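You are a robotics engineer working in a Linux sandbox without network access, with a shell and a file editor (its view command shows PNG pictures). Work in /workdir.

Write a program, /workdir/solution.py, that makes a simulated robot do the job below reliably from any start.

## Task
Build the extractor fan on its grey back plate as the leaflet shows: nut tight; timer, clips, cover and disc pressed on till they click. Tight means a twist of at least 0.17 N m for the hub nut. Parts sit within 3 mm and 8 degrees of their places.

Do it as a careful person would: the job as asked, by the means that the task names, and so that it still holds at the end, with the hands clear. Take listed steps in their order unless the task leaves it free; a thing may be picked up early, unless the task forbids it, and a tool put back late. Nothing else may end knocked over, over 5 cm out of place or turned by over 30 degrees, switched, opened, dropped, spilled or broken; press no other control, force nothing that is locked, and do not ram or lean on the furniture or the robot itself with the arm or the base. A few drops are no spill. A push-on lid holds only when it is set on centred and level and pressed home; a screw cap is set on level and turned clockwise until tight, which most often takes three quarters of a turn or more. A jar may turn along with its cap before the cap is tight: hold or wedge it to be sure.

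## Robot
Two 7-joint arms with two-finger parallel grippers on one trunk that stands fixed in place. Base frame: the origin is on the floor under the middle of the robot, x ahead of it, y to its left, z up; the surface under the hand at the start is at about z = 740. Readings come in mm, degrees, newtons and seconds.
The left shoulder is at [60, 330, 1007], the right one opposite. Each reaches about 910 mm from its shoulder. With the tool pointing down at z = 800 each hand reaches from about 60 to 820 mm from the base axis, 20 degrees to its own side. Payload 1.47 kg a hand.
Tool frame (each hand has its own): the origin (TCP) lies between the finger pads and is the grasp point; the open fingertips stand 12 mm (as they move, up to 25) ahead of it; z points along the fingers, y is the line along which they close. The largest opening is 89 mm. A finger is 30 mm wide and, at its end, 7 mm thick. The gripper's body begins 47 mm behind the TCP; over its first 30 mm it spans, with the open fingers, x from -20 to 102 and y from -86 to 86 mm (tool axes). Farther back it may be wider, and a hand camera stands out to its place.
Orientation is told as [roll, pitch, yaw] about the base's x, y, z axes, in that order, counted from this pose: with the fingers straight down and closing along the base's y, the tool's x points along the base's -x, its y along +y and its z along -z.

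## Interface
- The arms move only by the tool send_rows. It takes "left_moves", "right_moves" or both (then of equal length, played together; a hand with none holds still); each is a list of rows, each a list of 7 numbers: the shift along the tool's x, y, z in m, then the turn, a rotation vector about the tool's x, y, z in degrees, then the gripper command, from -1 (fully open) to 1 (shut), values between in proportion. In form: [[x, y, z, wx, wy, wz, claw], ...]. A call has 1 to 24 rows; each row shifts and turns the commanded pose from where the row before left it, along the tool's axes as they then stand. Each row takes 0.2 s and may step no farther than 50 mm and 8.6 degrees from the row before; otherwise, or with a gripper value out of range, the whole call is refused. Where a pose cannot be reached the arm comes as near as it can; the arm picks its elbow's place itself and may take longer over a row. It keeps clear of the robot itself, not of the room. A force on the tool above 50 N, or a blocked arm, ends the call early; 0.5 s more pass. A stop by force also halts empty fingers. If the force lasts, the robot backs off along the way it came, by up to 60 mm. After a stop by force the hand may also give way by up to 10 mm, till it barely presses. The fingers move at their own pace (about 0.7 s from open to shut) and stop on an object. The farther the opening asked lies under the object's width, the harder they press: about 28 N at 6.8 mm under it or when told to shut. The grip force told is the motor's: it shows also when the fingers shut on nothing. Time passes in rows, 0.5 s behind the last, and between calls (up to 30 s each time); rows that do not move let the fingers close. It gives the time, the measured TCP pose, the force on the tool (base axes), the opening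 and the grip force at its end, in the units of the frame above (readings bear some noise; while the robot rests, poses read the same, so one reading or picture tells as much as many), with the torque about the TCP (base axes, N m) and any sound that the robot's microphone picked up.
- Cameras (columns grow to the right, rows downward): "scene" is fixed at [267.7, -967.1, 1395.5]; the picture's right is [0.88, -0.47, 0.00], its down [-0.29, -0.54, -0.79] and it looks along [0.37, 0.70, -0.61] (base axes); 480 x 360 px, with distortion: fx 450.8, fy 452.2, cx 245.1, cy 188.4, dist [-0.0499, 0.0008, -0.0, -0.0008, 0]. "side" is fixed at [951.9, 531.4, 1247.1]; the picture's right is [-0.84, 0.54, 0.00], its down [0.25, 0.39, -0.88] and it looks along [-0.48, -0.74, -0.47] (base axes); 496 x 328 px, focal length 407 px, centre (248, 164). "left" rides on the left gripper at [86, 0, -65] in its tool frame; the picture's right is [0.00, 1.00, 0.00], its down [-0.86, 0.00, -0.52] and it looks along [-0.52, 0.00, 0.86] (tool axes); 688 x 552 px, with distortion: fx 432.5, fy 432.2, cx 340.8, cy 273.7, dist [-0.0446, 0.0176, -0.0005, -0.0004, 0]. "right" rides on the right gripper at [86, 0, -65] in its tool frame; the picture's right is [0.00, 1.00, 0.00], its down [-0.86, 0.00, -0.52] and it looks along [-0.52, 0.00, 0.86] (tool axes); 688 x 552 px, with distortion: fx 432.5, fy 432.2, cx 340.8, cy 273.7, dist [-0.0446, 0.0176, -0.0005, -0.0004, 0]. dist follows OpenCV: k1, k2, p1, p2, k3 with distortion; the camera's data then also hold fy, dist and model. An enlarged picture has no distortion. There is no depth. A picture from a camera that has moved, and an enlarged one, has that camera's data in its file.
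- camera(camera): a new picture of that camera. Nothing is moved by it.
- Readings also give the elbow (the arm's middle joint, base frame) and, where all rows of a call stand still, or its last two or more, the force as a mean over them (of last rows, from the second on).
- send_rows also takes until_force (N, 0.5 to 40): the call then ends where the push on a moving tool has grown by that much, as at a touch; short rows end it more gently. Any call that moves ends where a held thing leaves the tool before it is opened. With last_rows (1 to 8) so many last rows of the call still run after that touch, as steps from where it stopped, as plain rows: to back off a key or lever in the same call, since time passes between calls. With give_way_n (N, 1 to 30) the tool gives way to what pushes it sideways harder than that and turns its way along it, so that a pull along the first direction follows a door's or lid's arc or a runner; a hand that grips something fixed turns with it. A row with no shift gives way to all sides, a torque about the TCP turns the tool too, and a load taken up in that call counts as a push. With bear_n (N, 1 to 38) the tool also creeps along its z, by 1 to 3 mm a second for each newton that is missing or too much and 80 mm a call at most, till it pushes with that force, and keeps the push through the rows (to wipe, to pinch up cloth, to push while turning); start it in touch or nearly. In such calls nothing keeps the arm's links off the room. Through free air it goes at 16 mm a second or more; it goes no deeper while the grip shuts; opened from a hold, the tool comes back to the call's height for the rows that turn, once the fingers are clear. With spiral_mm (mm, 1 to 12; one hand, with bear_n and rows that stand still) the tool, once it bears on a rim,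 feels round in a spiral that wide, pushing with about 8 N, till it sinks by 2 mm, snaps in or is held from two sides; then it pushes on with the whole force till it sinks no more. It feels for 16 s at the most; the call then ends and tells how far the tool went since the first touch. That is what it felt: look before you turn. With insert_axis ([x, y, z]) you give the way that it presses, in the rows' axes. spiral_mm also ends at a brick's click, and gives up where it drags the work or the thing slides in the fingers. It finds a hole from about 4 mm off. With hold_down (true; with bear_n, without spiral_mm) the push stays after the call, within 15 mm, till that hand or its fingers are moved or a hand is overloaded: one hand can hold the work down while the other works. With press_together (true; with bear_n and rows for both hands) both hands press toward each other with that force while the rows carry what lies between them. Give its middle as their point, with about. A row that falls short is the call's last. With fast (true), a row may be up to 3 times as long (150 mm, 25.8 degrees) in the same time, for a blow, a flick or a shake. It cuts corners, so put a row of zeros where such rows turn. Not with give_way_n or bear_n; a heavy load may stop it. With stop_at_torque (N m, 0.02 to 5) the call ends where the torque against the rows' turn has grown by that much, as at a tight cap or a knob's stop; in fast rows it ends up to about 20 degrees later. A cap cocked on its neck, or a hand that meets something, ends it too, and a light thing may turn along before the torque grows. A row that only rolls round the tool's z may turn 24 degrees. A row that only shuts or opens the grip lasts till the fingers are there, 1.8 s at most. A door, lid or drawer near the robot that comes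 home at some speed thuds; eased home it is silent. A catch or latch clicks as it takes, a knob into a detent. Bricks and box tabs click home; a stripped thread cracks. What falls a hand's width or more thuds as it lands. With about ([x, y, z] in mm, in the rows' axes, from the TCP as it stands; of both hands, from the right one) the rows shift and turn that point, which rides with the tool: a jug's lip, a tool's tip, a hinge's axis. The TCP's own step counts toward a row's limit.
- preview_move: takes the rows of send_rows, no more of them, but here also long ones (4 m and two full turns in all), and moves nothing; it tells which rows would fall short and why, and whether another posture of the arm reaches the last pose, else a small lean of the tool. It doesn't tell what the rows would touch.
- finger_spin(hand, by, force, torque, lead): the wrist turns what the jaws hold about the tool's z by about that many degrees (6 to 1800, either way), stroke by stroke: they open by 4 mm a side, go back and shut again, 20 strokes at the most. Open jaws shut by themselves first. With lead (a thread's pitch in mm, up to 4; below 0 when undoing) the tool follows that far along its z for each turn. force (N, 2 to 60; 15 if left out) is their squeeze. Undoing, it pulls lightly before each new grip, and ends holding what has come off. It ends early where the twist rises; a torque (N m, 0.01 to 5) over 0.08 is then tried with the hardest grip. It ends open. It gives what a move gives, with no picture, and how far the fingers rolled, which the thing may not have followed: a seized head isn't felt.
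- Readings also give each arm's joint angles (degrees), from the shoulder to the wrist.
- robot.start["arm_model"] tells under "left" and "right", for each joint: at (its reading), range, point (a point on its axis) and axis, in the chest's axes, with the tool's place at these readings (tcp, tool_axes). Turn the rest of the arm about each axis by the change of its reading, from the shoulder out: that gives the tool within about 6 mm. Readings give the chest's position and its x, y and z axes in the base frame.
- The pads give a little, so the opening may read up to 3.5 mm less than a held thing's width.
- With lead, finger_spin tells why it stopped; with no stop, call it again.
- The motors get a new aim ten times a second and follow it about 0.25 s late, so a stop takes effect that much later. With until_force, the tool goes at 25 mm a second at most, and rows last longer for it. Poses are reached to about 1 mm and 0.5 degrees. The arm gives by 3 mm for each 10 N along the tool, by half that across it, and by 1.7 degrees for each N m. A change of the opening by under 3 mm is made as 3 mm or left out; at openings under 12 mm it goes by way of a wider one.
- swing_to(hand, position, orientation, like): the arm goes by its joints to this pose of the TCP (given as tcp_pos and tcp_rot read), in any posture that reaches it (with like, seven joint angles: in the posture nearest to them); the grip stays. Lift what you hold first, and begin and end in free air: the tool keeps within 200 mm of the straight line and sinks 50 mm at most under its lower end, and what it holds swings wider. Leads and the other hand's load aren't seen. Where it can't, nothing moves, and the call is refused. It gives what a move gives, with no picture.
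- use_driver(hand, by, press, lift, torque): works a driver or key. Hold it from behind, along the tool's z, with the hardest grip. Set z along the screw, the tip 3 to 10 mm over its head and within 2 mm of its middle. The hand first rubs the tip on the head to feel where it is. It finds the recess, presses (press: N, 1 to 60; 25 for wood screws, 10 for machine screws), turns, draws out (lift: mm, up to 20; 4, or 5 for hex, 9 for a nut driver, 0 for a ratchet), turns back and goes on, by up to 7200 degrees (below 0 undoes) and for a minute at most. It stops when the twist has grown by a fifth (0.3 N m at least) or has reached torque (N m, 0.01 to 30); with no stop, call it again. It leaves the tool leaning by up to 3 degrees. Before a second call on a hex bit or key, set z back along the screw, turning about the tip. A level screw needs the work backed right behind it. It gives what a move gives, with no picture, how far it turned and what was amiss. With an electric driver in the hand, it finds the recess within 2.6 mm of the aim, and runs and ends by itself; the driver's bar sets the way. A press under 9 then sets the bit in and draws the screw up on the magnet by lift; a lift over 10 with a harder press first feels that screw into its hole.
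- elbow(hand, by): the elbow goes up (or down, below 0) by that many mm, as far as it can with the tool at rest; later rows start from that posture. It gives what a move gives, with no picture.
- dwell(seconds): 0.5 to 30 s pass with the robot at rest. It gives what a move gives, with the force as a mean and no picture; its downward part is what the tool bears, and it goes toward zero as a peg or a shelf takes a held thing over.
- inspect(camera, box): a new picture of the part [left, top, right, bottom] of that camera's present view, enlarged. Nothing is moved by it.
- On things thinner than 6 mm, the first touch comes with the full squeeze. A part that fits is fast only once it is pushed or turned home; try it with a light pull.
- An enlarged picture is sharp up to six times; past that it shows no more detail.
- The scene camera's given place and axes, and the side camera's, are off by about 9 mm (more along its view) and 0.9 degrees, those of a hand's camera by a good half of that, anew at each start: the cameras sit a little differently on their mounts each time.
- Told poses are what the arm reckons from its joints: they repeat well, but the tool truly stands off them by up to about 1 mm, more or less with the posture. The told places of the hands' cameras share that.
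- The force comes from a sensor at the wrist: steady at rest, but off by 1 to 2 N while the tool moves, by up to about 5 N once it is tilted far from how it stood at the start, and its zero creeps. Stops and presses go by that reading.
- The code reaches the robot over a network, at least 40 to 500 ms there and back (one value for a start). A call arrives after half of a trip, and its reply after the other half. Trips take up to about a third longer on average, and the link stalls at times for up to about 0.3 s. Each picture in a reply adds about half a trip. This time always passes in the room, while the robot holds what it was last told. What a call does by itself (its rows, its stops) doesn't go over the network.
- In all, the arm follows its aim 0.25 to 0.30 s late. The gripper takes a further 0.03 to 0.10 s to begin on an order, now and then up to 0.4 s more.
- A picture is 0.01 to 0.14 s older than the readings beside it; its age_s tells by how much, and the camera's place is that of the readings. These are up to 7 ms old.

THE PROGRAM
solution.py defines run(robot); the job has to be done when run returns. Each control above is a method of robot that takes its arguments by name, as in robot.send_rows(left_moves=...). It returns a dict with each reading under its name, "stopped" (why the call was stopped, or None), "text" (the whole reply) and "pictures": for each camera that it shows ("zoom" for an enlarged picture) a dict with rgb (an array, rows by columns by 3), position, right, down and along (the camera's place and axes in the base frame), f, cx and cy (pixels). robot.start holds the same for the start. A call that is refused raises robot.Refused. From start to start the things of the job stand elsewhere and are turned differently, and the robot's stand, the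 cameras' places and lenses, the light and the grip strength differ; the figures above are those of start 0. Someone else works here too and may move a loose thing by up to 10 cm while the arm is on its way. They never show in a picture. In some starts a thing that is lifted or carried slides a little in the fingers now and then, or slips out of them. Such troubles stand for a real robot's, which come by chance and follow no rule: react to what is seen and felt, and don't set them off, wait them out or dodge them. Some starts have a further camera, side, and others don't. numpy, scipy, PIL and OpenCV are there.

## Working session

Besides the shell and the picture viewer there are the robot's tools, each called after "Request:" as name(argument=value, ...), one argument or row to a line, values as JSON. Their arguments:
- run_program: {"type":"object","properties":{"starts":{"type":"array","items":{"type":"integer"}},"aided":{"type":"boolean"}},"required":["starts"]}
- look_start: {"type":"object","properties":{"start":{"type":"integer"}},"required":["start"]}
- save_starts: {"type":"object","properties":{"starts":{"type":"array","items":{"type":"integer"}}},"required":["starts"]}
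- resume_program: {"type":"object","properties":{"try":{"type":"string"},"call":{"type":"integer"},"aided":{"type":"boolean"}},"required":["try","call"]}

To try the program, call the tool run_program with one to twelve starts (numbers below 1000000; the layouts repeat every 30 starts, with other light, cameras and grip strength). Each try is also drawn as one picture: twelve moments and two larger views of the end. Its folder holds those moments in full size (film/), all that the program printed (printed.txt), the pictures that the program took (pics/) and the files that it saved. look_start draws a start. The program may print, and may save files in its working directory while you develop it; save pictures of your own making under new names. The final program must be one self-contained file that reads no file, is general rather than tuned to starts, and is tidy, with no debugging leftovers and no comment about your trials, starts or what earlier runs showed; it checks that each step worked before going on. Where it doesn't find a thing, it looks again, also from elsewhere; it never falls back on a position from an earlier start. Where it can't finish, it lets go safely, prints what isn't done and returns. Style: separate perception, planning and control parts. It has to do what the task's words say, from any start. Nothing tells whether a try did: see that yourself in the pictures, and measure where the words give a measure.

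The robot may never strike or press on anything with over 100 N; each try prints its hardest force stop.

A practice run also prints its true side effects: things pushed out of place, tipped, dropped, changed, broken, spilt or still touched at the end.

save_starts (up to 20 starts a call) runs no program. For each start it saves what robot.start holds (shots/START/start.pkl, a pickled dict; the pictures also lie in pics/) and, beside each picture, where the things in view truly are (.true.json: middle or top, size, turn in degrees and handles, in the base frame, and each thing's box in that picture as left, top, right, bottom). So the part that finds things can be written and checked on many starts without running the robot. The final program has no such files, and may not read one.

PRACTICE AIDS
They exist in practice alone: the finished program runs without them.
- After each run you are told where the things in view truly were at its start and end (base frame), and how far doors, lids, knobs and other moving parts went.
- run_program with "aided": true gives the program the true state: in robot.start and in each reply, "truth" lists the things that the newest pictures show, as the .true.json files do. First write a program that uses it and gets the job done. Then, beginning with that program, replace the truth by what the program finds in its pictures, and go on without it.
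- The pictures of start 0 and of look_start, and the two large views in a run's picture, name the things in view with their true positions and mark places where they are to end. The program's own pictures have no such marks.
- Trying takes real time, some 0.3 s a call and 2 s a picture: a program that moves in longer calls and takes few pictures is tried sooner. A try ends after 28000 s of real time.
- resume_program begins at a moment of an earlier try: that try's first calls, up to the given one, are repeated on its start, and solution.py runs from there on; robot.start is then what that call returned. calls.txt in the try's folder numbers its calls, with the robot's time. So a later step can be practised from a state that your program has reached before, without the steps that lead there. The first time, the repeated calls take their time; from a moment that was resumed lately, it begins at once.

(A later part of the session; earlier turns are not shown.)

Request:
run_program(
  starts=[221,222,223,224,225,226,227,228,229,230],
)

```text
start 221: the program ran to its end; ended at 738 s after 432 calls; force stops 0; side effects: none; picture: runs/064_start221/film.png
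truly, at the start (base frame, mm): fan back plate middle [494.0, -254.0, 755.0], turned -90.0 degrees; motor mount middle [314.0, 123.0, 745.0], turned -3.0 degrees; motor mount middle [318.0, -232.0, 745.0], turned -78.0 degrees; motor mount middle [595.0, -89.0, 745.0], turned -135.0 degrees; fan motor middle [669.0, -269.0, 773.0], turned 24.0 degrees; impeller middle [505.0, 104.0, 753.0], turned -47.0 degrees; draught shutter middle [432.0, -95.0, 750.0], turned -165.0 degrees; capacitor middle [658.0, -49.0, 760.0], turned -101.0 degrees; push clip middle [672.0, 118.0, 747.0], turned -151.0 degrees; push clip middle [313.0, -64.0, 747.0], turned -79.0 degrees; push clip middle [406.0, -7.0, 747.0], turned -112.0 degrees; hub nut middle [357.0, 90.0, 746.0], turned 33.0 degrees; timer module middle [378.0, 177.0, 752.0], turned -3.0 degrees; grille cover middle [565.0, -519.0, 791.0], turned 147.0 degrees; trim disc middle [327.0, -344.0, 749.0], turned -177.0 degrees; leaflet middle [845.0, -237.0, 873.0], turned -92.0 degrees
truly, at the end (base frame, mm): fan back plate middle [498.0, -253.0, 755.0], turned -90.0 degrees; motor mount middle [498.0, -293.0, 749.0], turned -79.0 degrees; fan motor middle [489.0, -248.0, 788.0], turned 149.0 degrees; impeller middle [497.0, -254.0, 796.0], turned -94.0 degrees; draught shutter middle [498.0, -191.0, 754.0], turned -90.0 degrees; capacitor middle [547.0, -322.0, 764.0], turned -134.0 degrees; push clip middle [463.0, -233.0, 766.0], turned 104.0 degrees; push clip middle [533.0, -233.0, 766.0], turned -94.0 degrees; push clip middle [498.0, -293.0, 766.0], turned -67.0 degrees; hub nut middle [498.0, -253.0, 816.0], turned -91.0 degrees; timer module middle [453.0, -323.0, 756.0], turned -91.0 degrees; grille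 cover middle [498.0, -253.0, 795.0], turned 90.0 degrees; trim disc middle [498.0, -253.0, 840.0], turned -133.0 degrees

start 222: the program ran to its end; ended at 724 s after 467 calls; force stops 0; side effects: none; picture: runs/064_start222/film.png
truly, at the start (base frame, mm): fan back plate middle [526.0, -236.0, 755.0], turned 41.0 degrees; motor mount middle [488.0, 252.0, 745.0], turned 5.0 degrees; motor mount middle [512.0, -69.0, 745.0], turned 23.0 degrees; motor mount middle [390.0, 117.0, 745.0], turned -118.0 degrees; fan motor middle [622.0, 45.0, 773.0], turned 65.0 degrees; impeller middle [492.0, 143.0, 753.0], turned -171.0 degrees; draught shutter middle [384.0, -44.0, 750.0], turned 161.0 degrees; capacitor middle [360.0, 315.0, 760.0], turned 156.0 degrees; push clip middle [310.0, -40.0, 747.0], turned -93.0 degrees; push clip middle [621.0, 139.0, 747.0], turned -2.0 degrees; push clip middle [349.0, 80.0, 747.0], turned -127.0 degrees; hub nut middle [344.0, 26.0, 746.0], turned -150.0 degrees; timer module middle [296.0, 161.0, 752.0], turned 66.0 degrees; grille cover middle [518.0, -553.0, 791.0], turned -37.0 degrees; trim disc middle [295.0, -403.0, 749.0], turned 103.0 degrees; leaflet middle [813.0, -227.0, 873.0], turned -92.0 degrees
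truly, at the end (base frame, mm): fan back plate middle [529.0, -233.0, 755.0], turned 40.0 degrees; motor mount middle [560.0, -207.0, 749.0], turned -73.0 degrees; motor mount middle [492.0, -220.0, 749.0], turned -105.0 degrees; fan motor middle [537.0, -227.0, 788.0], turned 39.0 degrees; impeller middle [529.0, -232.0, 796.0], turned 153.0 degrees; draught shutter middle [482.0, -274.0, 754.0], turned -140.0 degrees; capacitor middle [548.0, -151.0, 764.0], turned 105.0 degrees; push clip middle [560.0, -207.0, 766.0], turned -99.0 degrees; push clip middle [536.0, -273.0, 766.0], turned -156.0 degrees; push clip middle [492.0, -220.0, 766.0], turned 153.0 degrees; hub nut middle [529.0, -233.0, 816.0], turned 170.0 degrees; timer module middle [612.0, -222.0, 756.0], turned 40.0 degrees; grille cover middle [529.0, -233.0, 795.0], turned 40.0 degrees; trim disc middle [529.0, -233.0, 840.0], turned 128.0 degrees

start 223: the program ran to its end; ended at 707 s after 458 calls; force stops 0; side effects: none; picture: runs/064_start223/film.png
truly, at the start (base frame, mm): fan back plate middle [351.0, -233.0, 755.0], turned 91.0 degrees; motor mount middle [427.0, -366.0, 745.0], turned -5.0 degrees; motor mount middle [521.0, -48.0, 745.0], turned -33.0 degrees; motor mount middle [469.0, -218.0, 745.0], turned 69.0 degrees; fan motor middle [624.0, 17.0, 773.0], turned -85.0 degrees; impeller middle [610.0, 172.0, 753.0], turned -120.0 degrees; draught shutter middle [367.0, 322.0, 750.0], turned 45.0 degrees; capacitor middle [406.0, 4.0, 760.0], turned -17.0 degrees; push clip middle [280.0, 12.0, 747.0], turned -90.0 degrees; push clip middle [444.0, -63.0, 747.0], turned -12.0 degrees; push clip middle [586.0, -120.0, 747.0], turned -64.0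 degrees; hub nut middle [455.0, 64.0, 746.0], turned 85.0 degrees; timer module middle [394.0, 226.0, 752.0], turned 178.0 degrees; grille cover middle [564.0, -412.0, 791.0], turned 92.0 degrees; trim disc middle [374.0, -435.0, 749.0], turned -60.0 degrees
truly, at the end (base frame, mm): fan back plate middle [353.0, -231.0, 755.0], turned 91.0 degrees; motor mount middle [318.0, -251.0, 749.0], turned 126.0 degrees; motor mount middle [388.0, -251.0, 749.0], turned -18.0 degrees; fan motor middle [361.0, -236.0, 788.0], turned -31.0 degrees; impeller middle [352.0, -231.0, 796.0], turned -166.0 degrees; draught shutter middle [354.0, -293.0, 754.0], turned -89.0 degrees; capacitor middle [303.0, -163.0, 764.0], turned -32.0 degrees; push clip middle [318.0, -251.0, 766.0], turned -121.0 degrees; push clip middle [387.0, -250.0, 766.0], turned -138.0 degrees; hub nut middle [353.0, -231.0, 816.0], turned 51.0 degrees; timer module middle [397.0, -160.0, 756.0], turned 91.0 degrees; grille cover middle [353.0, -231.0, 795.0], turned 90.0 degrees; trim disc middle [353.0, -231.0, 840.0], turned 0.0 degrees

start 224: the program ran to its end; ended at 777 s after 504 calls; force stops 0; side effects: none; picture: runs/064_start224/film.png
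truly, at the start (base frame, mm): fan back plate middle [432.0, -306.0, 755.0], turned -175.0 degrees; motor mount middle [313.0, -450.0, 745.0], turned 56.0 degrees; motor mount middle [339.0, -178.0, 745.0], turned -157.0 degrees; motor mount middle [425.0, -83.0, 745.0], turned 117.0 degrees; fan motor middle [613.0, -148.0, 773.0], turned 171.0 degrees; impeller middle [573.0, 132.0, 753.0], turned 44.0 degrees; draught shutter middle [450.0, -161.0, 750.0], turned -165.0 degrees; capacitor middle [433.0, 138.0, 760.0], turned -31.0 degrees; push clip middle [610.0, 10.0, 747.0], turned 101.0 degrees; push clip middle [534.0, -151.0, 747.0], turned 27.0 degrees; push clip middle [333.0, -83.0, 747.0], turned -1.0 degrees; hub nut middle [284.0, -107.0, 746.0], turned -35.0 degrees; timer module middle [409.0, -33.0, 752.0], turned 91.0 degrees; grille cover middle [489.0, -601.0, 791.0], turned -121.0 degrees; trim disc middle [305.0, -636.0, 749.0], turned 164.0 degrees
truly, at the end (base frame, mm): fan back plate middle [433.0, -305.0, 755.0], turned -175.0 degrees; motor mount middle [456.0, -337.0, 749.0], turned 91.0 degrees; motor mount middle [393.0, -308.0, 749.0], turned 110.0 degrees; motor mount middle [450.0, -268.0, 749.0], turned 62.0 degrees; fan motor middle [423.0, -305.0, 788.0], turned -176.0 degrees; impeller middle [433.0, -305.0, 796.0], turned 3.0 degrees; draught shutter middle [495.0, -299.0, 754.0], turned -175.0 degrees; capacitor middle [369.0, -361.0, 764.0], turned -79.0 degrees; push clip middle [450.0, -268.0, 766.0], turned 137.0 degrees; push clip middle [393.0, -308.0, 766.0], turned 2.0 degrees; push clip middle [456.0, -337.0, 766.0], turned 27.0 degrees; hub nut middle [433.0, -304.0, 816.0], turned -94.0 degrees; timer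 module middle [359.0, -266.0, 756.0], turned -175.0 degrees; grille cover middle [433.0, -305.0, 795.0], turned 5.0 degrees; trim disc middle [433.0, -305.0, 840.0], turned -146.0 degrees

start 225: the program ran to its end; ended at 767 s after 447 calls; force stops 0; side effects: none; picture: runs/064_start225/film.png
truly, at the start (base frame, mm): fan back plate middle [444.0, -216.0, 755.0], turned -164.0 degrees; motor mount middle [604.0, -198.0, 745.0], turned 7.0 degrees; motor mount middle [321.0, 167.0, 745.0], turned -120.0 degrees; motor mount middle [293.0, -237.0, 745.0], turned 94.0 degrees; fan motor middle [589.0, -28.0, 773.0], turned 78.0 degrees; impeller middle [398.0, 285.0, 753.0], turned -158.0 degrees; draught shutter middle [226.0, 191.0, 750.0], turned -175.0 degrees; capacitor middle [295.0, -5.0, 760.0], turned 179.0 degrees; push clip middle [307.0, 53.0, 747.0], turned 172.0 degrees; push clip middle [244.0, -104.0, 747.0], turned 78.0 degrees; push clip middle [353.0, -63.0, 747.0], turned 116.0 degrees; hub nut middle [434.0, 70.0, 746.0], turned -9.0 degrees; timer module middle [369.0, 107.0, 752.0], turned -149.0 degrees; grille cover middle [427.0, -505.0, 791.0], turned 79.0 degrees; trim disc middle [269.0, -305.0, 749.0], turned 165.0 degrees; leaflet middle [781.0, -245.0, 873.0], turned -95.0 degrees
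truly, at the end (base frame, mm): fan back plate middle [451.0, -214.0, 755.0], turned -161.0 degrees; motor mount middle [482.0, -240.0, 749.0], turned -92.0 degrees; motor mount middle [413.0, -227.0, 749.0], turned 20.0 degrees; fan motor middle [454.0, -204.0, 788.0], turned 79.0 degrees; impeller middle [451.0, -213.0, 796.0], turned 145.0 degrees; capacitor middle [403.0, -283.0, 764.0], turned 154.0 degrees; push clip middle [482.0, -240.0, 766.0], turned -22.0 degrees; push clip middle [413.0, -227.0, 766.0], turned 76.0 degrees; hub nut middle [452.0, -214.0, 816.0], turned -38.0 degrees; timer module middle [370.0, -194.0, 756.0], turned -161.0 degrees; grille cover middle [451.0, -214.0, 795.0], turned -161.0 degrees; trim disc middle [451.0, -214.0, 840.0], turned -146.0 degrees

start 226: the program ran to its end; ended at 746 s after 483 calls; force stops 0; side effects: none; picture: runs/064_start226/film.png
truly, at the start (base frame, mm): fan back plate middle [445.0, -183.0, 755.0], turned -81.0 degrees; motor mount middle [455.0, 255.0, 745.0], turned 133.0 degrees; motor mount middle [256.0, -155.0, 745.0], turned 53.0 degrees; motor mount middle [307.0, -46.0, 745.0], turned 97.0 degrees; fan motor middle [576.0, 18.0, 773.0], turned -146.0 degrees; impeller middle [432.0, 45.0, 753.0], turned 57.0 degrees; draught shutter middle [314.0, 12.0, 750.0], turned -25.0 degrees; capacitor middle [284.0, 222.0, 760.0], turned 15.0 degrees; push clip middle [439.0, 153.0, 747.0], turned 11.0 degrees; push clip middle [235.0, -108.0, 747.0], turned 22.0 degrees; push clip middle [276.0, 105.0, 747.0], turned -96.0 degrees; hub nut middle [560.0, 205.0, 746.0], turned -90.0 degrees; timer module middle [371.0, 348.0, 752.0], turned -99.0 degrees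; grille cover middle [499.0, -449.0, 791.0], turned -66.0 degrees; trim disc middle [629.0, -159.0, 749.0], turned 143.0 degrees; leaflet middle [790.0, -150.0, 873.0], turned -87.0 degrees
truly, at the end (base frame, mm): fan back plate middle [446.0, -181.0, 755.0], turned -82.0 degrees; motor mount middle [452.0, -221.0, 749.0], turned 33.0 degrees; fan motor middle [447.0, -191.0, 788.0], turned -83.0 degrees; impeller middle [447.0, -181.0, 796.0], turned 18.0 degrees; draught shutter middle [437.0, -119.0, 754.0], turned -81.0 degrees; push clip middle [409.0, -166.0, 766.0], turned -70.0 degrees; push clip middle [452.0, -221.0, 766.0], turned 75.0 degrees; hub nut middle [446.0, -181.0, 816.0], turned -131.0 degrees; timer module middle [412.0, -257.0, 756.0], turned 98.0 degrees; grille cover middle [446.0, -181.0, 795.0], turned -82.0 degrees; trim disc middle [446.0, -181.0, 840.0], turned 106.0 degrees

start 227: the program ran to its end; ended at 833 s after 525 calls; force stops 0; side effects: none; picture: runs/064_start227/film.png
truly, at the start (base frame, mm): fan back plate middle [403.0, -164.0, 755.0], turned 93.0 degrees; motor mount middle [364.0, 247.0, 745.0], turned 14.0 degrees; motor mount middle [556.0, -161.0, 745.0], turned -145.0 degrees; motor mount middle [554.0, 64.0, 745.0], turned 155.0 degrees; fan motor middle [582.0, -82.0, 773.0], turned -101.0 degrees; impeller middle [536.0, 290.0, 753.0], turned 44.0 degrees; draught shutter middle [279.0, -10.0, 750.0], turned 132.0 degrees; capacitor middle [430.0, 303.0, 760.0], turned -54.0 degrees; push clip middle [277.0, -121.0, 747.0], turned -80.0 degrees; push clip middle [253.0, 197.0, 747.0], turned 144.0 degrees; push clip middle [550.0, -9.0, 747.0], turned 26.0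 degrees; hub nut middle [320.0, 185.0, 746.0], turned -80.0 degrees; timer module middle [363.0, 12.0, 752.0], turned 20.0 degrees; grille cover middle [553.0, -430.0, 791.0], turned -7.0 degrees; trim disc middle [374.0, -425.0, 749.0], turned -70.0 degrees; leaflet middle [784.0, -82.0, 873.0], turned -88.0 degrees
truly, at the end (base frame, mm): fan back plate middle [406.0, -163.0, 755.0], turned 92.0 degrees; fan motor middle [406.0, -152.0, 788.0], turned 90.0 degrees; impeller middle [407.0, -163.0, 796.0], turned -3.0 degrees; draught shutter middle [408.0, -225.0, 754.0], turned -89.0 degrees; capacitor middle [354.0, -96.0, 764.0], turned -96.0 degrees; push clip middle [372.0, -184.0, 766.0], turned 13.0 degrees; hub nut middle [406.0, -163.0, 816.0], turned -116.0 degrees; timer module middle [449.0, -91.0, 756.0], turned -88.0 degrees; grille cover middle [406.0, -163.0, 795.0], turned 91.0 degrees; trim disc middle [406.0, -163.0, 840.0], turned -23.0 degrees

start 228: the program ran to its end; ended at 771 s after 489 calls; force stops 0; side effects: none; picture: runs/064_start228/film.png
truly, at the start (base frame, mm): fan back plate middle [577.0, -185.0, 755.0], turned 153.0 degrees; motor mount middle [423.0, -159.0, 745.0], turned -87.0 degrees; motor mount middle [728.0, 164.0, 745.0], turned -6.0 degrees; motor mount middle [531.0, 36.0, 745.0], turned 72.0 degrees; fan motor middle [618.0, 9.0, 773.0], turned -132.0 degrees; impeller middle [506.0, 204.0, 753.0], turned -107.0 degrees; draught shutter middle [397.0, 87.0, 750.0], turned -46.0 degrees; capacitor middle [388.0, 266.0, 760.0], turned -36.0 degrees; push clip middle [403.0, 146.0, 747.0], turned -55.0 degrees; push clip middle [677.0, 212.0, 747.0], turned -48.0 degrees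; push clip middle [348.0, 316.0, 747.0], turned -104.0 degrees; hub nut middle [463.0, 31.0, 746.0], turned 92.0 degrees; timer module middle [363.0, -40.0, 752.0], turned 95.0 degrees; grille cover middle [593.0, -514.0, 791.0], turned 155.0 degrees; trim disc middle [360.0, -136.0, 749.0], turned 108.0 degrees; leaflet middle [909.0, -121.0, 873.0], turned -94.0 degrees
truly, at the end (base frame, mm): fan back plate middle [580.0, -183.0, 755.0], turned 153.0 degrees; motor mount middle [544.0, -164.0, 749.0], turned -10.0 degrees; motor mount middle [581.0, -223.0, 749.0], turned 43.0 degrees; fan motor middle [571.0, -178.0, 788.0], turned 152.0 degrees; impeller middle [579.0, -183.0, 796.0], turned -135.0 degrees; draught shutter middle [635.0, -211.0, 754.0], turned 153.0 degrees; capacitor middle [496.0, -196.0, 764.0], turned -74.0 degrees; push clip middle [544.0, -164.0, 766.0], turned -141.0 degrees; push clip middle [581.0, -223.0, 766.0], turned -30.0 degrees; push clip middle [613.0, -161.0, 766.0], turned -147.0 degrees; hub nut middle [579.0, -183.0, 816.0], turned 47.0 degrees; timer module middle [538.0, -111.0, 756.0], turned 154.0 degrees; grille cover middle [580.0, -183.0, 795.0], turned 153.0 degrees; trim disc middle [580.0, -183.0, 840.0], turned 96.0 degrees

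start 229: the program ran to its end; ended at 763 s after 498 calls; force stops 0; side effects: none; picture: runs/064_start229/film.png
truly, at the start (base frame, mm): fan back plate middle [382.0, -211.0, 755.0], turned -151.0 degrees; motor mount middle [433.0, -17.0, 745.0], turned -86.0 degrees; motor mount middle [541.0, -55.0, 745.0], turned 130.0 degrees; motor mount middle [448.0, 43.0, 745.0], turned 75.0 degrees; fan motor middle [640.0, 14.0, 773.0], turned 11.0 degrees; impeller middle [611.0, 216.0, 753.0], turned 48.0 degrees; draught shutter middle [377.0, 88.0, 750.0], turned 9.0 degrees; capacitor middle [491.0, 136.0, 760.0], turned 93.0 degrees; push clip middle [319.0, 216.0, 747.0], turned 90.0 degrees; push clip middle [585.0, -78.0, 747.0], turned 112.0 degrees; push clip middle [257.0, -9.0, 747.0], turned 90.0 degrees; hub nut middle [486.0, 289.0, 746.0], turned -164.0 degrees; timer module middle [353.0, 295.0, 752.0], turned 176.0 degrees; grille cover middle [497.0, -510.0, 791.0], turned -166.0 degrees; trim disc middle [611.0, -143.0, 749.0], turned 78.0 degrees
truly, at the end (base frame, mm): fan back plate middle [391.0, -209.0, 755.0], turned -151.0 degrees; fan motor middle [400.0, -214.0, 788.0], turned -32.0 degrees; impeller middle [392.0, -210.0, 796.0], turned 9.0 degrees; draught shutter middle [445.0, -178.0, 754.0], turned 27.0 degrees; capacitor middle [356.0, -286.0, 764.0], turned 82.0 degrees; push clip middle [392.0, -169.0, 766.0], turned -75.0 degrees; push clip middle [356.0, -229.0, 766.0], turned 97.0 degrees; hub nut middle [391.0, -209.0, 816.0], turned 104.0 degrees; timer module middle [308.0, -204.0, 757.0], turned 29.0 degrees; grille cover middle [391.0, -209.0, 795.0], turned -151.0 degrees; trim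 disc middle [391.0, -209.0, 840.0], turned 48.0 degrees

start 230: the program ran to its end; ended at 885 s after 531 calls; force stops 0; side effects: none; picture: runs/064_start230/film.png
truly, at the start (base frame, mm): fan back plate middle [526.0, -165.0, 755.0], turned -13.0 degrees; motor mount middle [256.0, 343.0, 745.0], turned -135.0 degrees; motor mount middle [377.0, 116.0, 745.0], turned 18.0 degrees; motor mount middle [329.0, 244.0, 745.0], turned 45.0 degrees; fan motor middle [573.0, 98.0, 773.0], turned 18.0 degrees; impeller middle [676.0, 248.0, 753.0], turned 162.0 degrees; draught shutter middle [484.0, 287.0, 750.0], turned 103.0 degrees; capacitor middle [341.0, 187.0, 760.0], turned -45.0 degrees; push clip middle [268.0, -15.0, 747.0], turned 138.0 degrees; push clip middle [392.0, 401.0, 747.0], turned -150.0 degrees; push clip middle [411.0, 14.0, 747.0], turned 63.0 degrees; hub nut middle [321.0, 72.0, 746.0], turned 72.0 degrees; timer module middle [339.0, -58.0, 752.0], turned 23.0 degrees; grille cover middle [397.0, -393.0, 791.0], turned -2.0 degrees; trim disc middle [329.0, -250.0, 749.0], turned -96.0 degrees; leaflet middle [780.0, -169.0, 873.0], turned -96.0 degrees
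truly, at the end (base frame, mm): fan back plate middle [530.0, -163.0, 755.0], turned -21.0 degrees; motor mount middle [567.0, -178.0, 749.0], turned 42.0 degrees; fan motor middle [539.0, -166.0, 788.0], turned -22.0 degrees; impeller middle [530.0, -162.0, 796.0], turned 111.0 degrees; draught shutter middle [472.0, -141.0, 754.0], turned -21.0 degrees; capacitor middle [611.0, -141.0, 764.0], turned -83.0 degrees; push clip middle [523.0, -123.0, 766.0], turned 176.0 degrees; push clip middle [567.0, -177.0, 766.0], turned -3.0 degrees; hub nut middle [529.0, -162.0, 816.0], turned 18.0 degrees; timer module middle [578.0, -230.0, 756.0], turned -21.0 degrees; grille cover middle [530.0, -163.0, 795.0], turned -21.0 degrees; trim disc middle [530.0, -163.0, 840.0], turned -57.0 degrees
```

```bash
cd /workdir && cmp solution.py runs/064_start221/solution.py && echo same; ls runs/064_start230 runs/064_start230/film; ls runs/064_start230/pics | head -5; ls runs/064_start230/pics | wc -l; for d in runs/064_*; do echo "$d printed: [$(cat $d/printed.txt)] $(awk '{print $4}' $d/calls.txt | sort | uniq -c | tr '\n' ' ' | tr -s ' ')"; done; awk 'NF>4' runs/064_start230/calls.txt | head -5; cat runs/064_start230/pics/$(ls runs/064_start230/pics | grep json | tail -1)
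```

```text
same
runs/064_start230:
calls.txt
film
film.png
pics
printed.txt
solution.py

runs/064_start230/film:
00_0s.png
01_38s.png
02_88s.png
03_126s.png
04_156s.png
05_221s.png
06_279s.png
07_393s.png
08_488s.png
09_671s.png
10_794s.png
11_885s.png
000_left.json
000_left.png
000_right.json
000_right.png
000_scene.json
198
runs/064_start221 printed: []  54 camera 54 dwell 33 inspect 289 send_rows 2 swing_to 
runs/064_start222 printed: []  56 camera 56 dwell 35 inspect 318 send_rows 2 swing_to 
runs/064_start223 printed: []  56 camera 56 dwell 36 inspect 308 send_rows 2 swing_to 
runs/064_start224 printed: []  66 camera 67 dwell 39 inspect 330 send_rows 2 swing_to 
runs/064_start225 printed: []  54 camera 54 dwell 33 inspect 304 send_rows 2 swing_to 
runs/064_start226 printed: []  58 camera 58 dwell 37 inspect 328 send_rows 2 swing_to 
runs/064_start227 printed: []  66 camera 67 dwell 42 inspect 348 send_rows 2 swing_to 
runs/064_start228 printed: []  57 camera 57 dwell 36 inspect 337 send_rows 2 swing_to 
runs/064_start229 printed: []  62 camera 63 dwell 38 inspect 333 send_rows 2 swing_to 
runs/064_start230 printed: []  58 camera 58 dwell 37 inspect 376 send_rows 2 swing_to 
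{"position": [607.2, -128.0, 994.0], "right": [0.4023, -0.9155, 0.0024], "down": [-0.7847, -0.3436, 0.5159], "along": [-0.4716, -0.2095, -0.8566], "f": 432.5, "cx": 340.8, "cy": 273.7, "fy": 432.2, "dist": [-0.0446, 0.0176, -0.0005, -0.0004, 0], "model": "radial", "age_s": 0.109}
```

View /workdir/runs/064_start230/film.png

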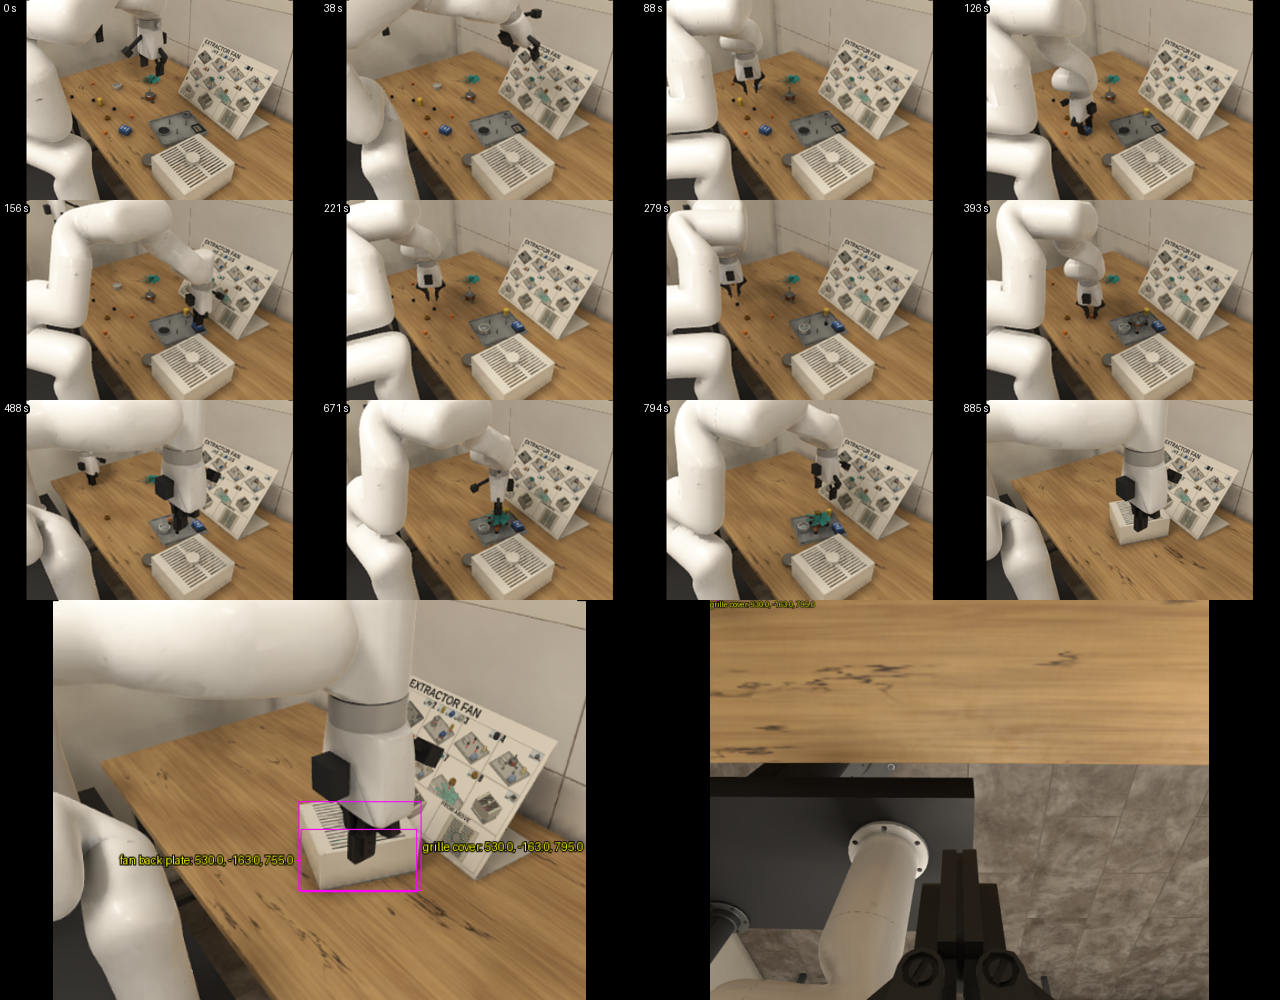

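```bash
cd /workdir && python3 - <<'P'
import glob,cv2,numpy as np,os
ims=[]
for d in sorted(glob.glob('runs/064_*')):
    fs=[f for f in sorted(glob.glob(d+'/pics/*.png')) if 'zoom' not in f and not os.path.basename(f).startswith('000')]
    im=cv2.resize(cv2.imread(fs[-7]),None,fx=.72,fy=.72); cv2.putText(im,d[-3:]+' '+os.path.basename(fs[-7]),(5,22),0,.7,(0,255,255),2); ims.append(im)
    L=[l.split() for l in open(d+'/calls.txt')]
    print(d,[(a[0],a[1]) for a,b in zip(L,L[1:]+[['','','','']]) if a[3]=='dwell' and b[3]!='camera'])
ims+=[0*ims[0]]*2
cv2.imwrite('pics/m.png',np.vstack([np.hstack(ims[i:i+4]) for i in (0,4,8)]))
P
ls runs/064_start224/pics | grep png | tr '\n' ' '
```

```text
runs/064_start221 []
runs/064_start222 []
runs/064_start223 []
runs/064_start224 [('226', '336.4')]
runs/064_start225 []
runs/064_start226 []
runs/064_start227 [('180', '297.3')]
runs/064_start228 []
runs/064_start229 [('289', '432.7')]
runs/064_start230 []
000_left.png 000_right.png 000_scene.png 000_side.png 007_left.png 008_zoom.png 009_zoom.png 011_left.png 015_left.png 019_left.png 023_left.png 028_right.png 029_zoom.png 030_zoom.png 032_right.png 036_right.png 040_right.png 044_right.png 049_right.png 050_zoom.png 059_right.png 060_zoom.png 071_right.png 075_right.png 076_zoom.png 086_right.png 087_zoom.png 109_right.png 112_right.png 113_zoom.png 121_right.png 122_zoom.png 132_right.png 136_right.png 137_zoom.png 145_right.png 146_zoom.png 156_right.png 159_right.png 160_zoom.png 168_right.png 169_zoom.png 176_right.png 179_right.png 180_zoom.png 188_right.png 189_zoom.png 199_right.png 202_right.png 203_zoom.png 211_right.png 212_zoom.png 222_right.png 225_right.png 226_zoom.png 234_right.png 235_zoom.png 249_right.png 252_right.png 253_zoom.png 263_right.png 266_right.png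 270_right.png 273_right.png 274_zoom.png 277_right.png 278_zoom.png 282_right.png 283_zoom.png 297_right.png 301_right.png 304_right.png 307_right.png 308_zoom.png 311_right.png 312_zoom.png 315_right.png 316_zoom.png 320_right.png 321_zoom.png 329_right.png 330_zoom.png 344_right.png 348_right.png 349_zoom.png 357_right.png 358_zoom.png 373_right.png 376_right.png 377_zoom.png 384_right.png 385_zoom.png 393_right.png 396_right.png 397_zoom.png 405_right.png 406_zoom.png 488_right.png 491_right.png 494_right.png 495_zoom.png 504_right.png 505_zoom.png 524_right.png 527_right.png 528_zoom.png 536_right.png 537_zoom.png 552_right.png 
```

View /workdir/pics/m.png

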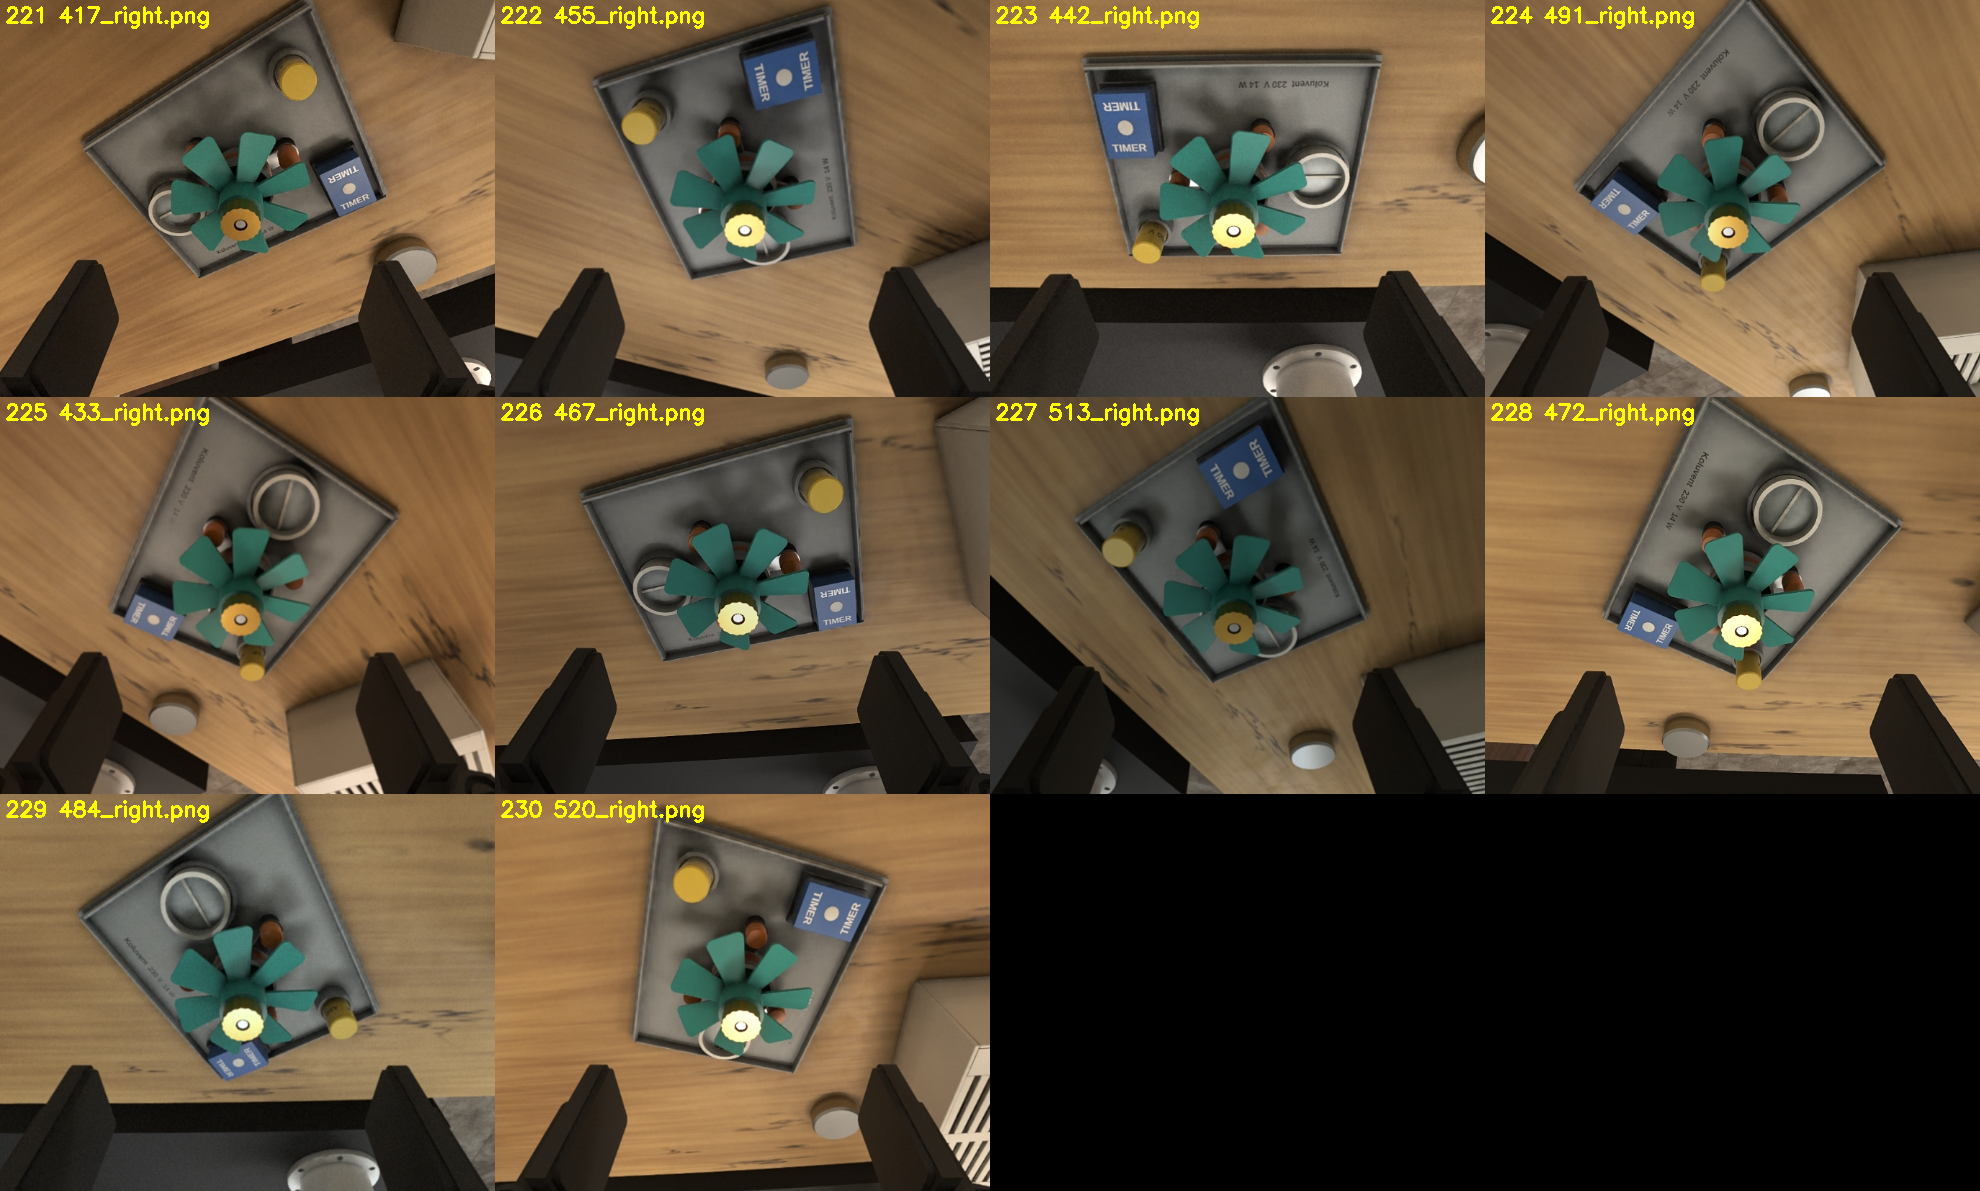

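```bash
cd /workdir && python3 - <<'P'
import glob,cv2,numpy as np,os
rows=[]
for s,c in((224,226),(227,180),(229,289)):
    d=f'runs/064_start{s}'; L=[l.split() for l in open(d+'/calls.txt')]
    fs=[f for f in sorted(glob.glob(d+'/pics/*.png')) if 'zoom' not in f and not os.path.basename(f).startswith('000')]
    n=sum(a[3]=='camera' for a in L[:c]); ims=[]
    for k in range(n-1,n+9):
        f=fs[k]; z=f'{d}/pics/%03d_zoom.png'%(int(os.path.basename(f)[:3])+1)
        if os.path.exists(z): f=z
        im=cv2.resize(cv2.imread(f),(390,312)); cv2.putText(im,f'{s} '+os.path.basename(f),(5,22),0,.6,(0,255,255),2); ims.append(im)
    rows+=[np.hstack(ims[:5]),np.hstack(ims[5:])]
cv2.imwrite('pics/m.png',np.vstack(rows))
P
```

```text
(no output)
```

View /workdir/pics/m.png

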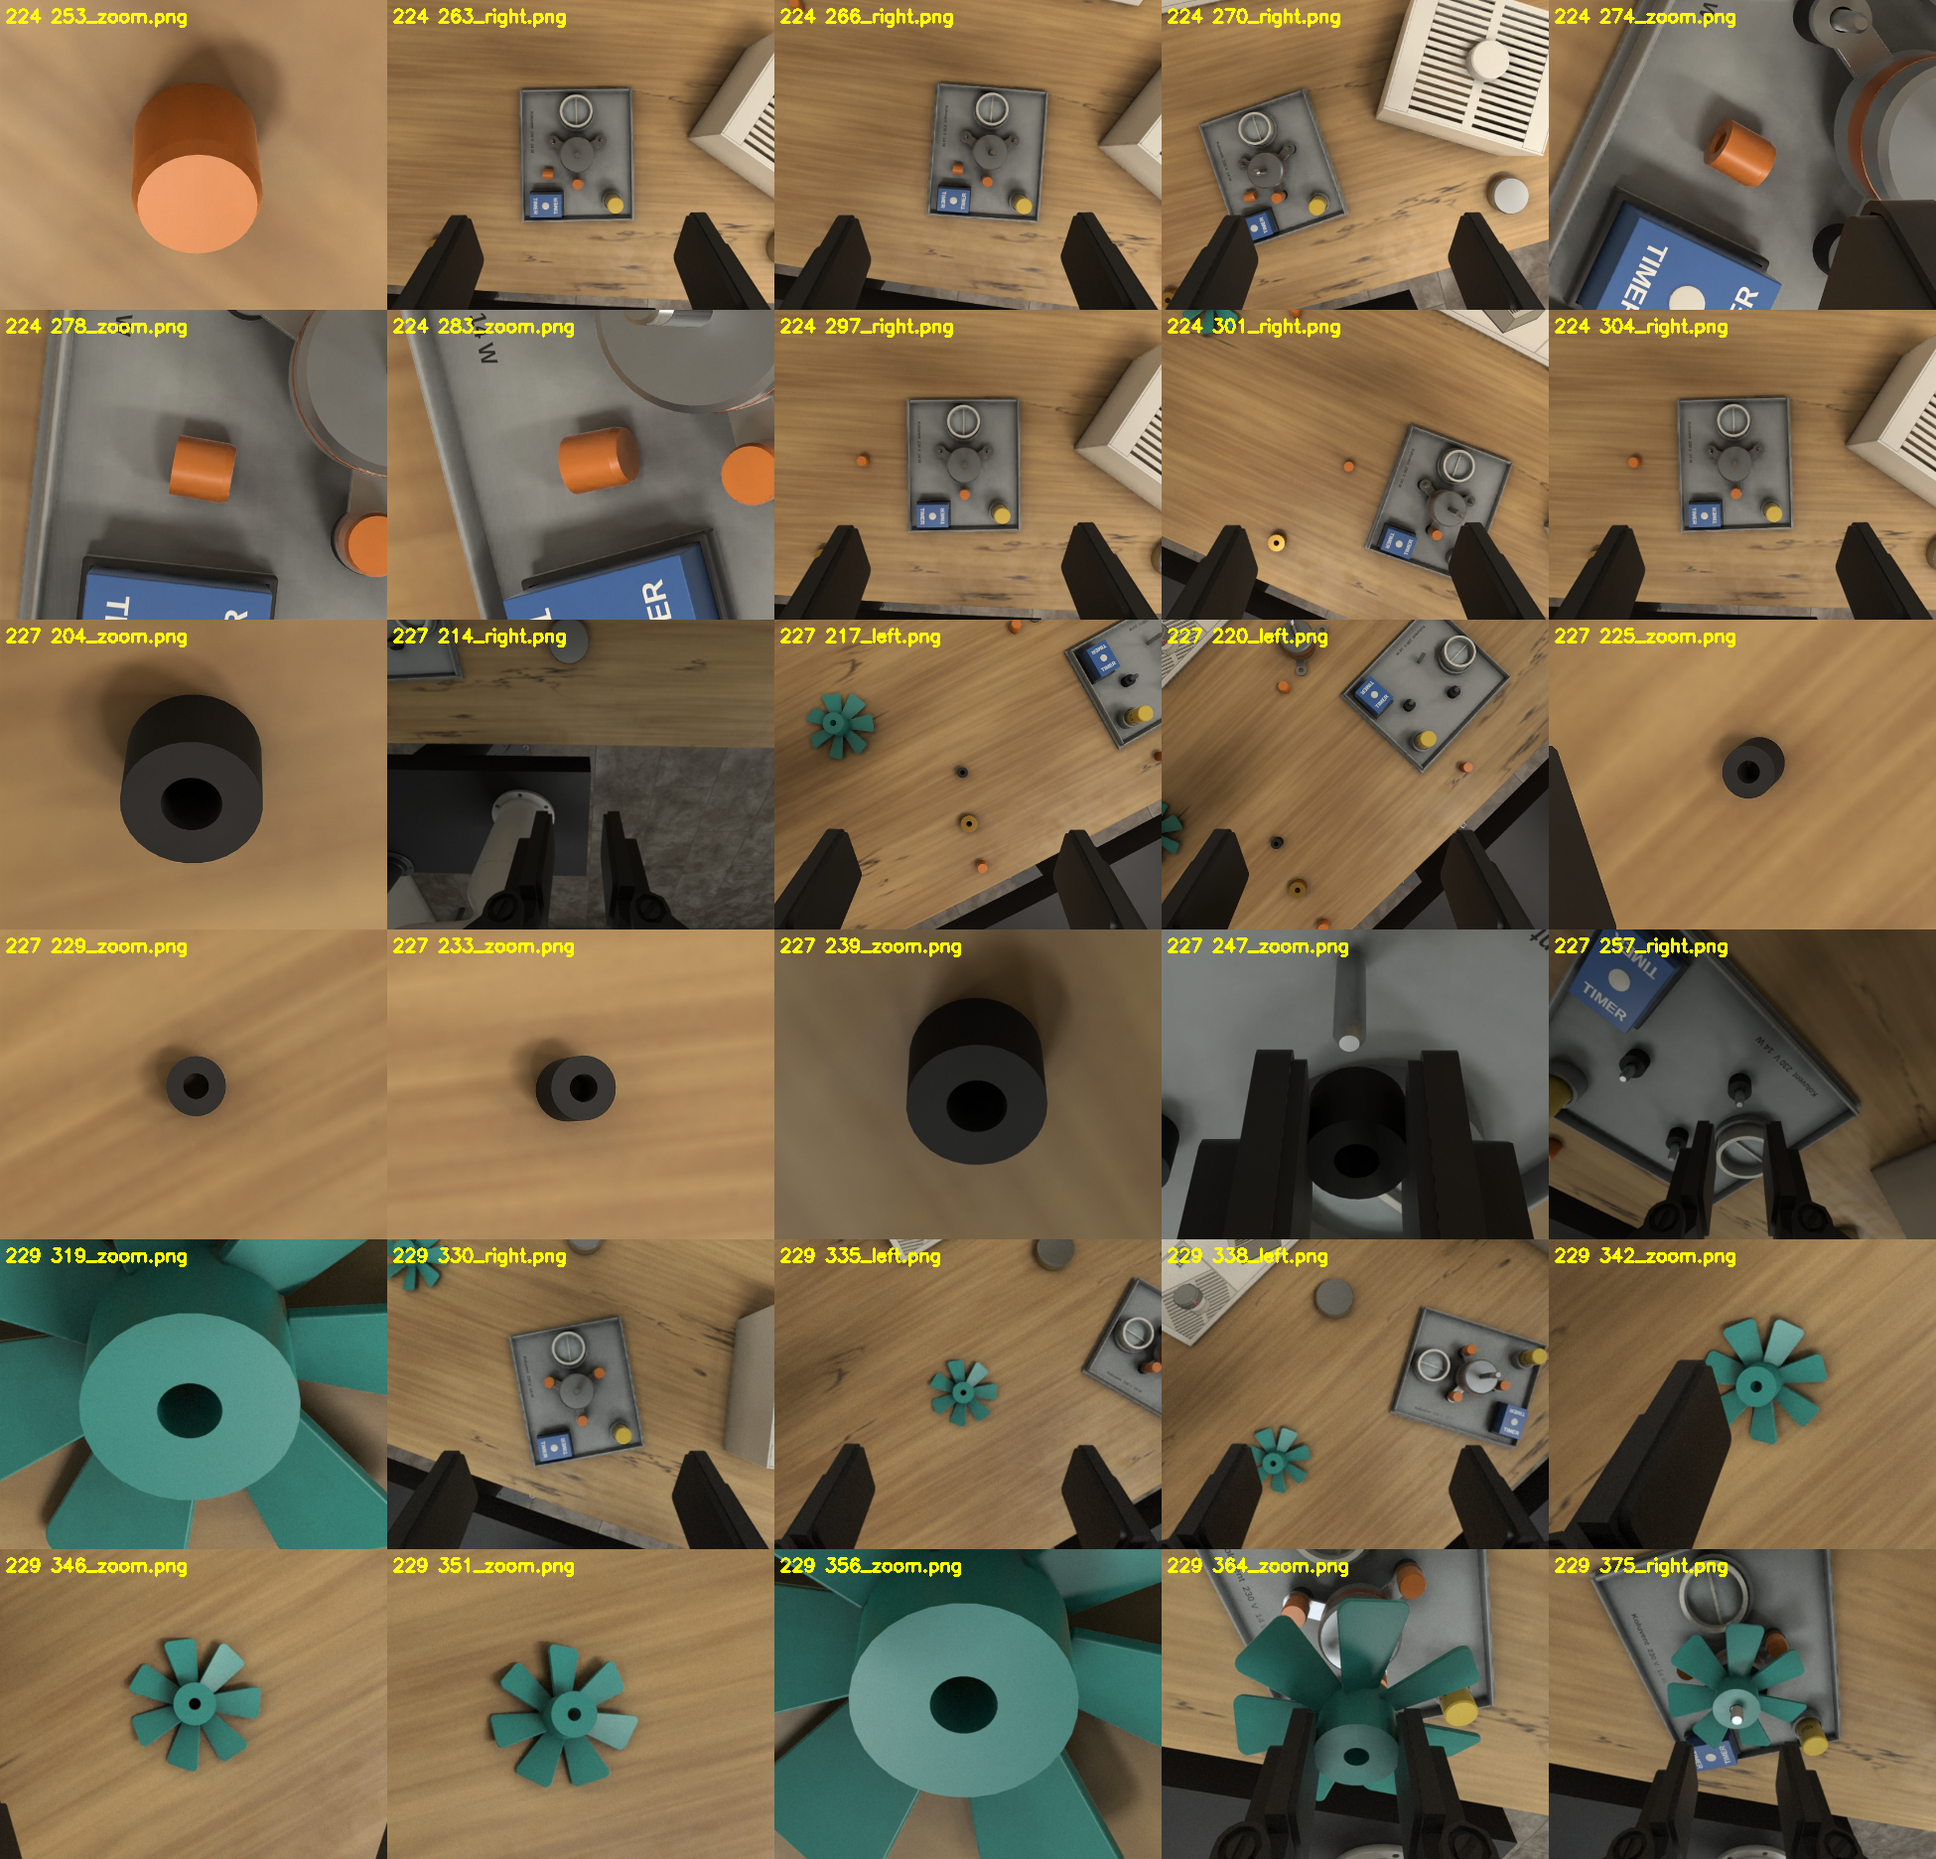

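```bash
cd /workdir && sed -n 168,200p runs/064_start227/calls.txt | tr '\n' ';'; echo; for f in 203_left 214_right 217_left 220_left; do echo $f $(cut -c1-150 runs/064_start227/pics/$f.json); done; ls runs/064_start227/film; ls runs/064_start227/pics | grep -E "^(19|20|21|22|23).*png" | tr '\n' ' '
```

```text
168 276.7 s dwell;169 277.0 s camera;170 283.5 s send_rows;171 286.6 s send_rows;172 287.7 s dwell;173 287.8 s camera;174 288.0 s inspect;175 289.4 s send_rows;176 291.5 s send_rows;177 292.7 s send_rows;178 293.9 s send_rows;179 295.6 s send_rows;180 297.3 s dwell;181 298.1 s send_rows;182 299.2 s dwell;183 299.4 s camera;184 302.7 s send_rows;185 303.9 s dwell;186 304.0 s camera;187 306.1 s send_rows;188 307.3 s dwell;189 307.4 s camera;190 314.3 s send_rows;191 315.4 s dwell;192 315.5 s camera;193 315.8 s inspect;194 317.7 s send_rows;195 318.9 s dwell;196 319.0 s camera;197 319.2 s inspect;198 321.1 s send_rows;199 322.2 s dwell;200 322.4 s camera;
203_left {"position": [446.4, 223.3, 888.4], "right": [-0.2618, -0.9652, 0.0032], "down": [-0.8243, 0.2253, 0.5193], "along": [-0.5019, 0.1333, -0.8546], "f":
214_right {"position": [387.4, -440.5, 1123.7], "right": [0.0079, -1.0, -0.0046], "down": [-0.8572, -0.0092, 0.5148], "along": [-0.5148, -0.0002, -0.8573], "f":
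217_left {"position": [390.2, 159.9, 1110.4], "right": [-0.4562, -0.8898, 0.0023], "down": [-0.8898, 0.4562, 0.0072], "along": [-0.0074, 0.0012, -1.0], "f": 43
220_left {"position": [389.1, 9.1, 1111.3], "right": [-0.6978, -0.7163, -0.0004], "down": [-0.7163, 0.6978, 0.0035], "along": [-0.0022, 0.0026, -1.0], "f": 432
00_0s.png
01_23s.png
02_84s.png
03_112s.png
04_143s.png
05_197s.png
06_250s.png
07_354s.png
08_437s.png
09_547s.png
10_756s.png
11_833s.png
190_right.png 191_zoom.png 198_right.png 203_left.png 204_zoom.png 214_right.png 217_left.png 220_left.png 224_left.png 225_zoom.png 228_left.png 229_zoom.png 232_left.png 233_zoom.png 238_right.png 239_zoom.png 
```

```bash
cd /workdir && cp solution.py dev/solution_final_064.py && cat > solution.py <<'P'
def run(robot):
    print(robot.start['text'])
P
```

```text
(no output)
```

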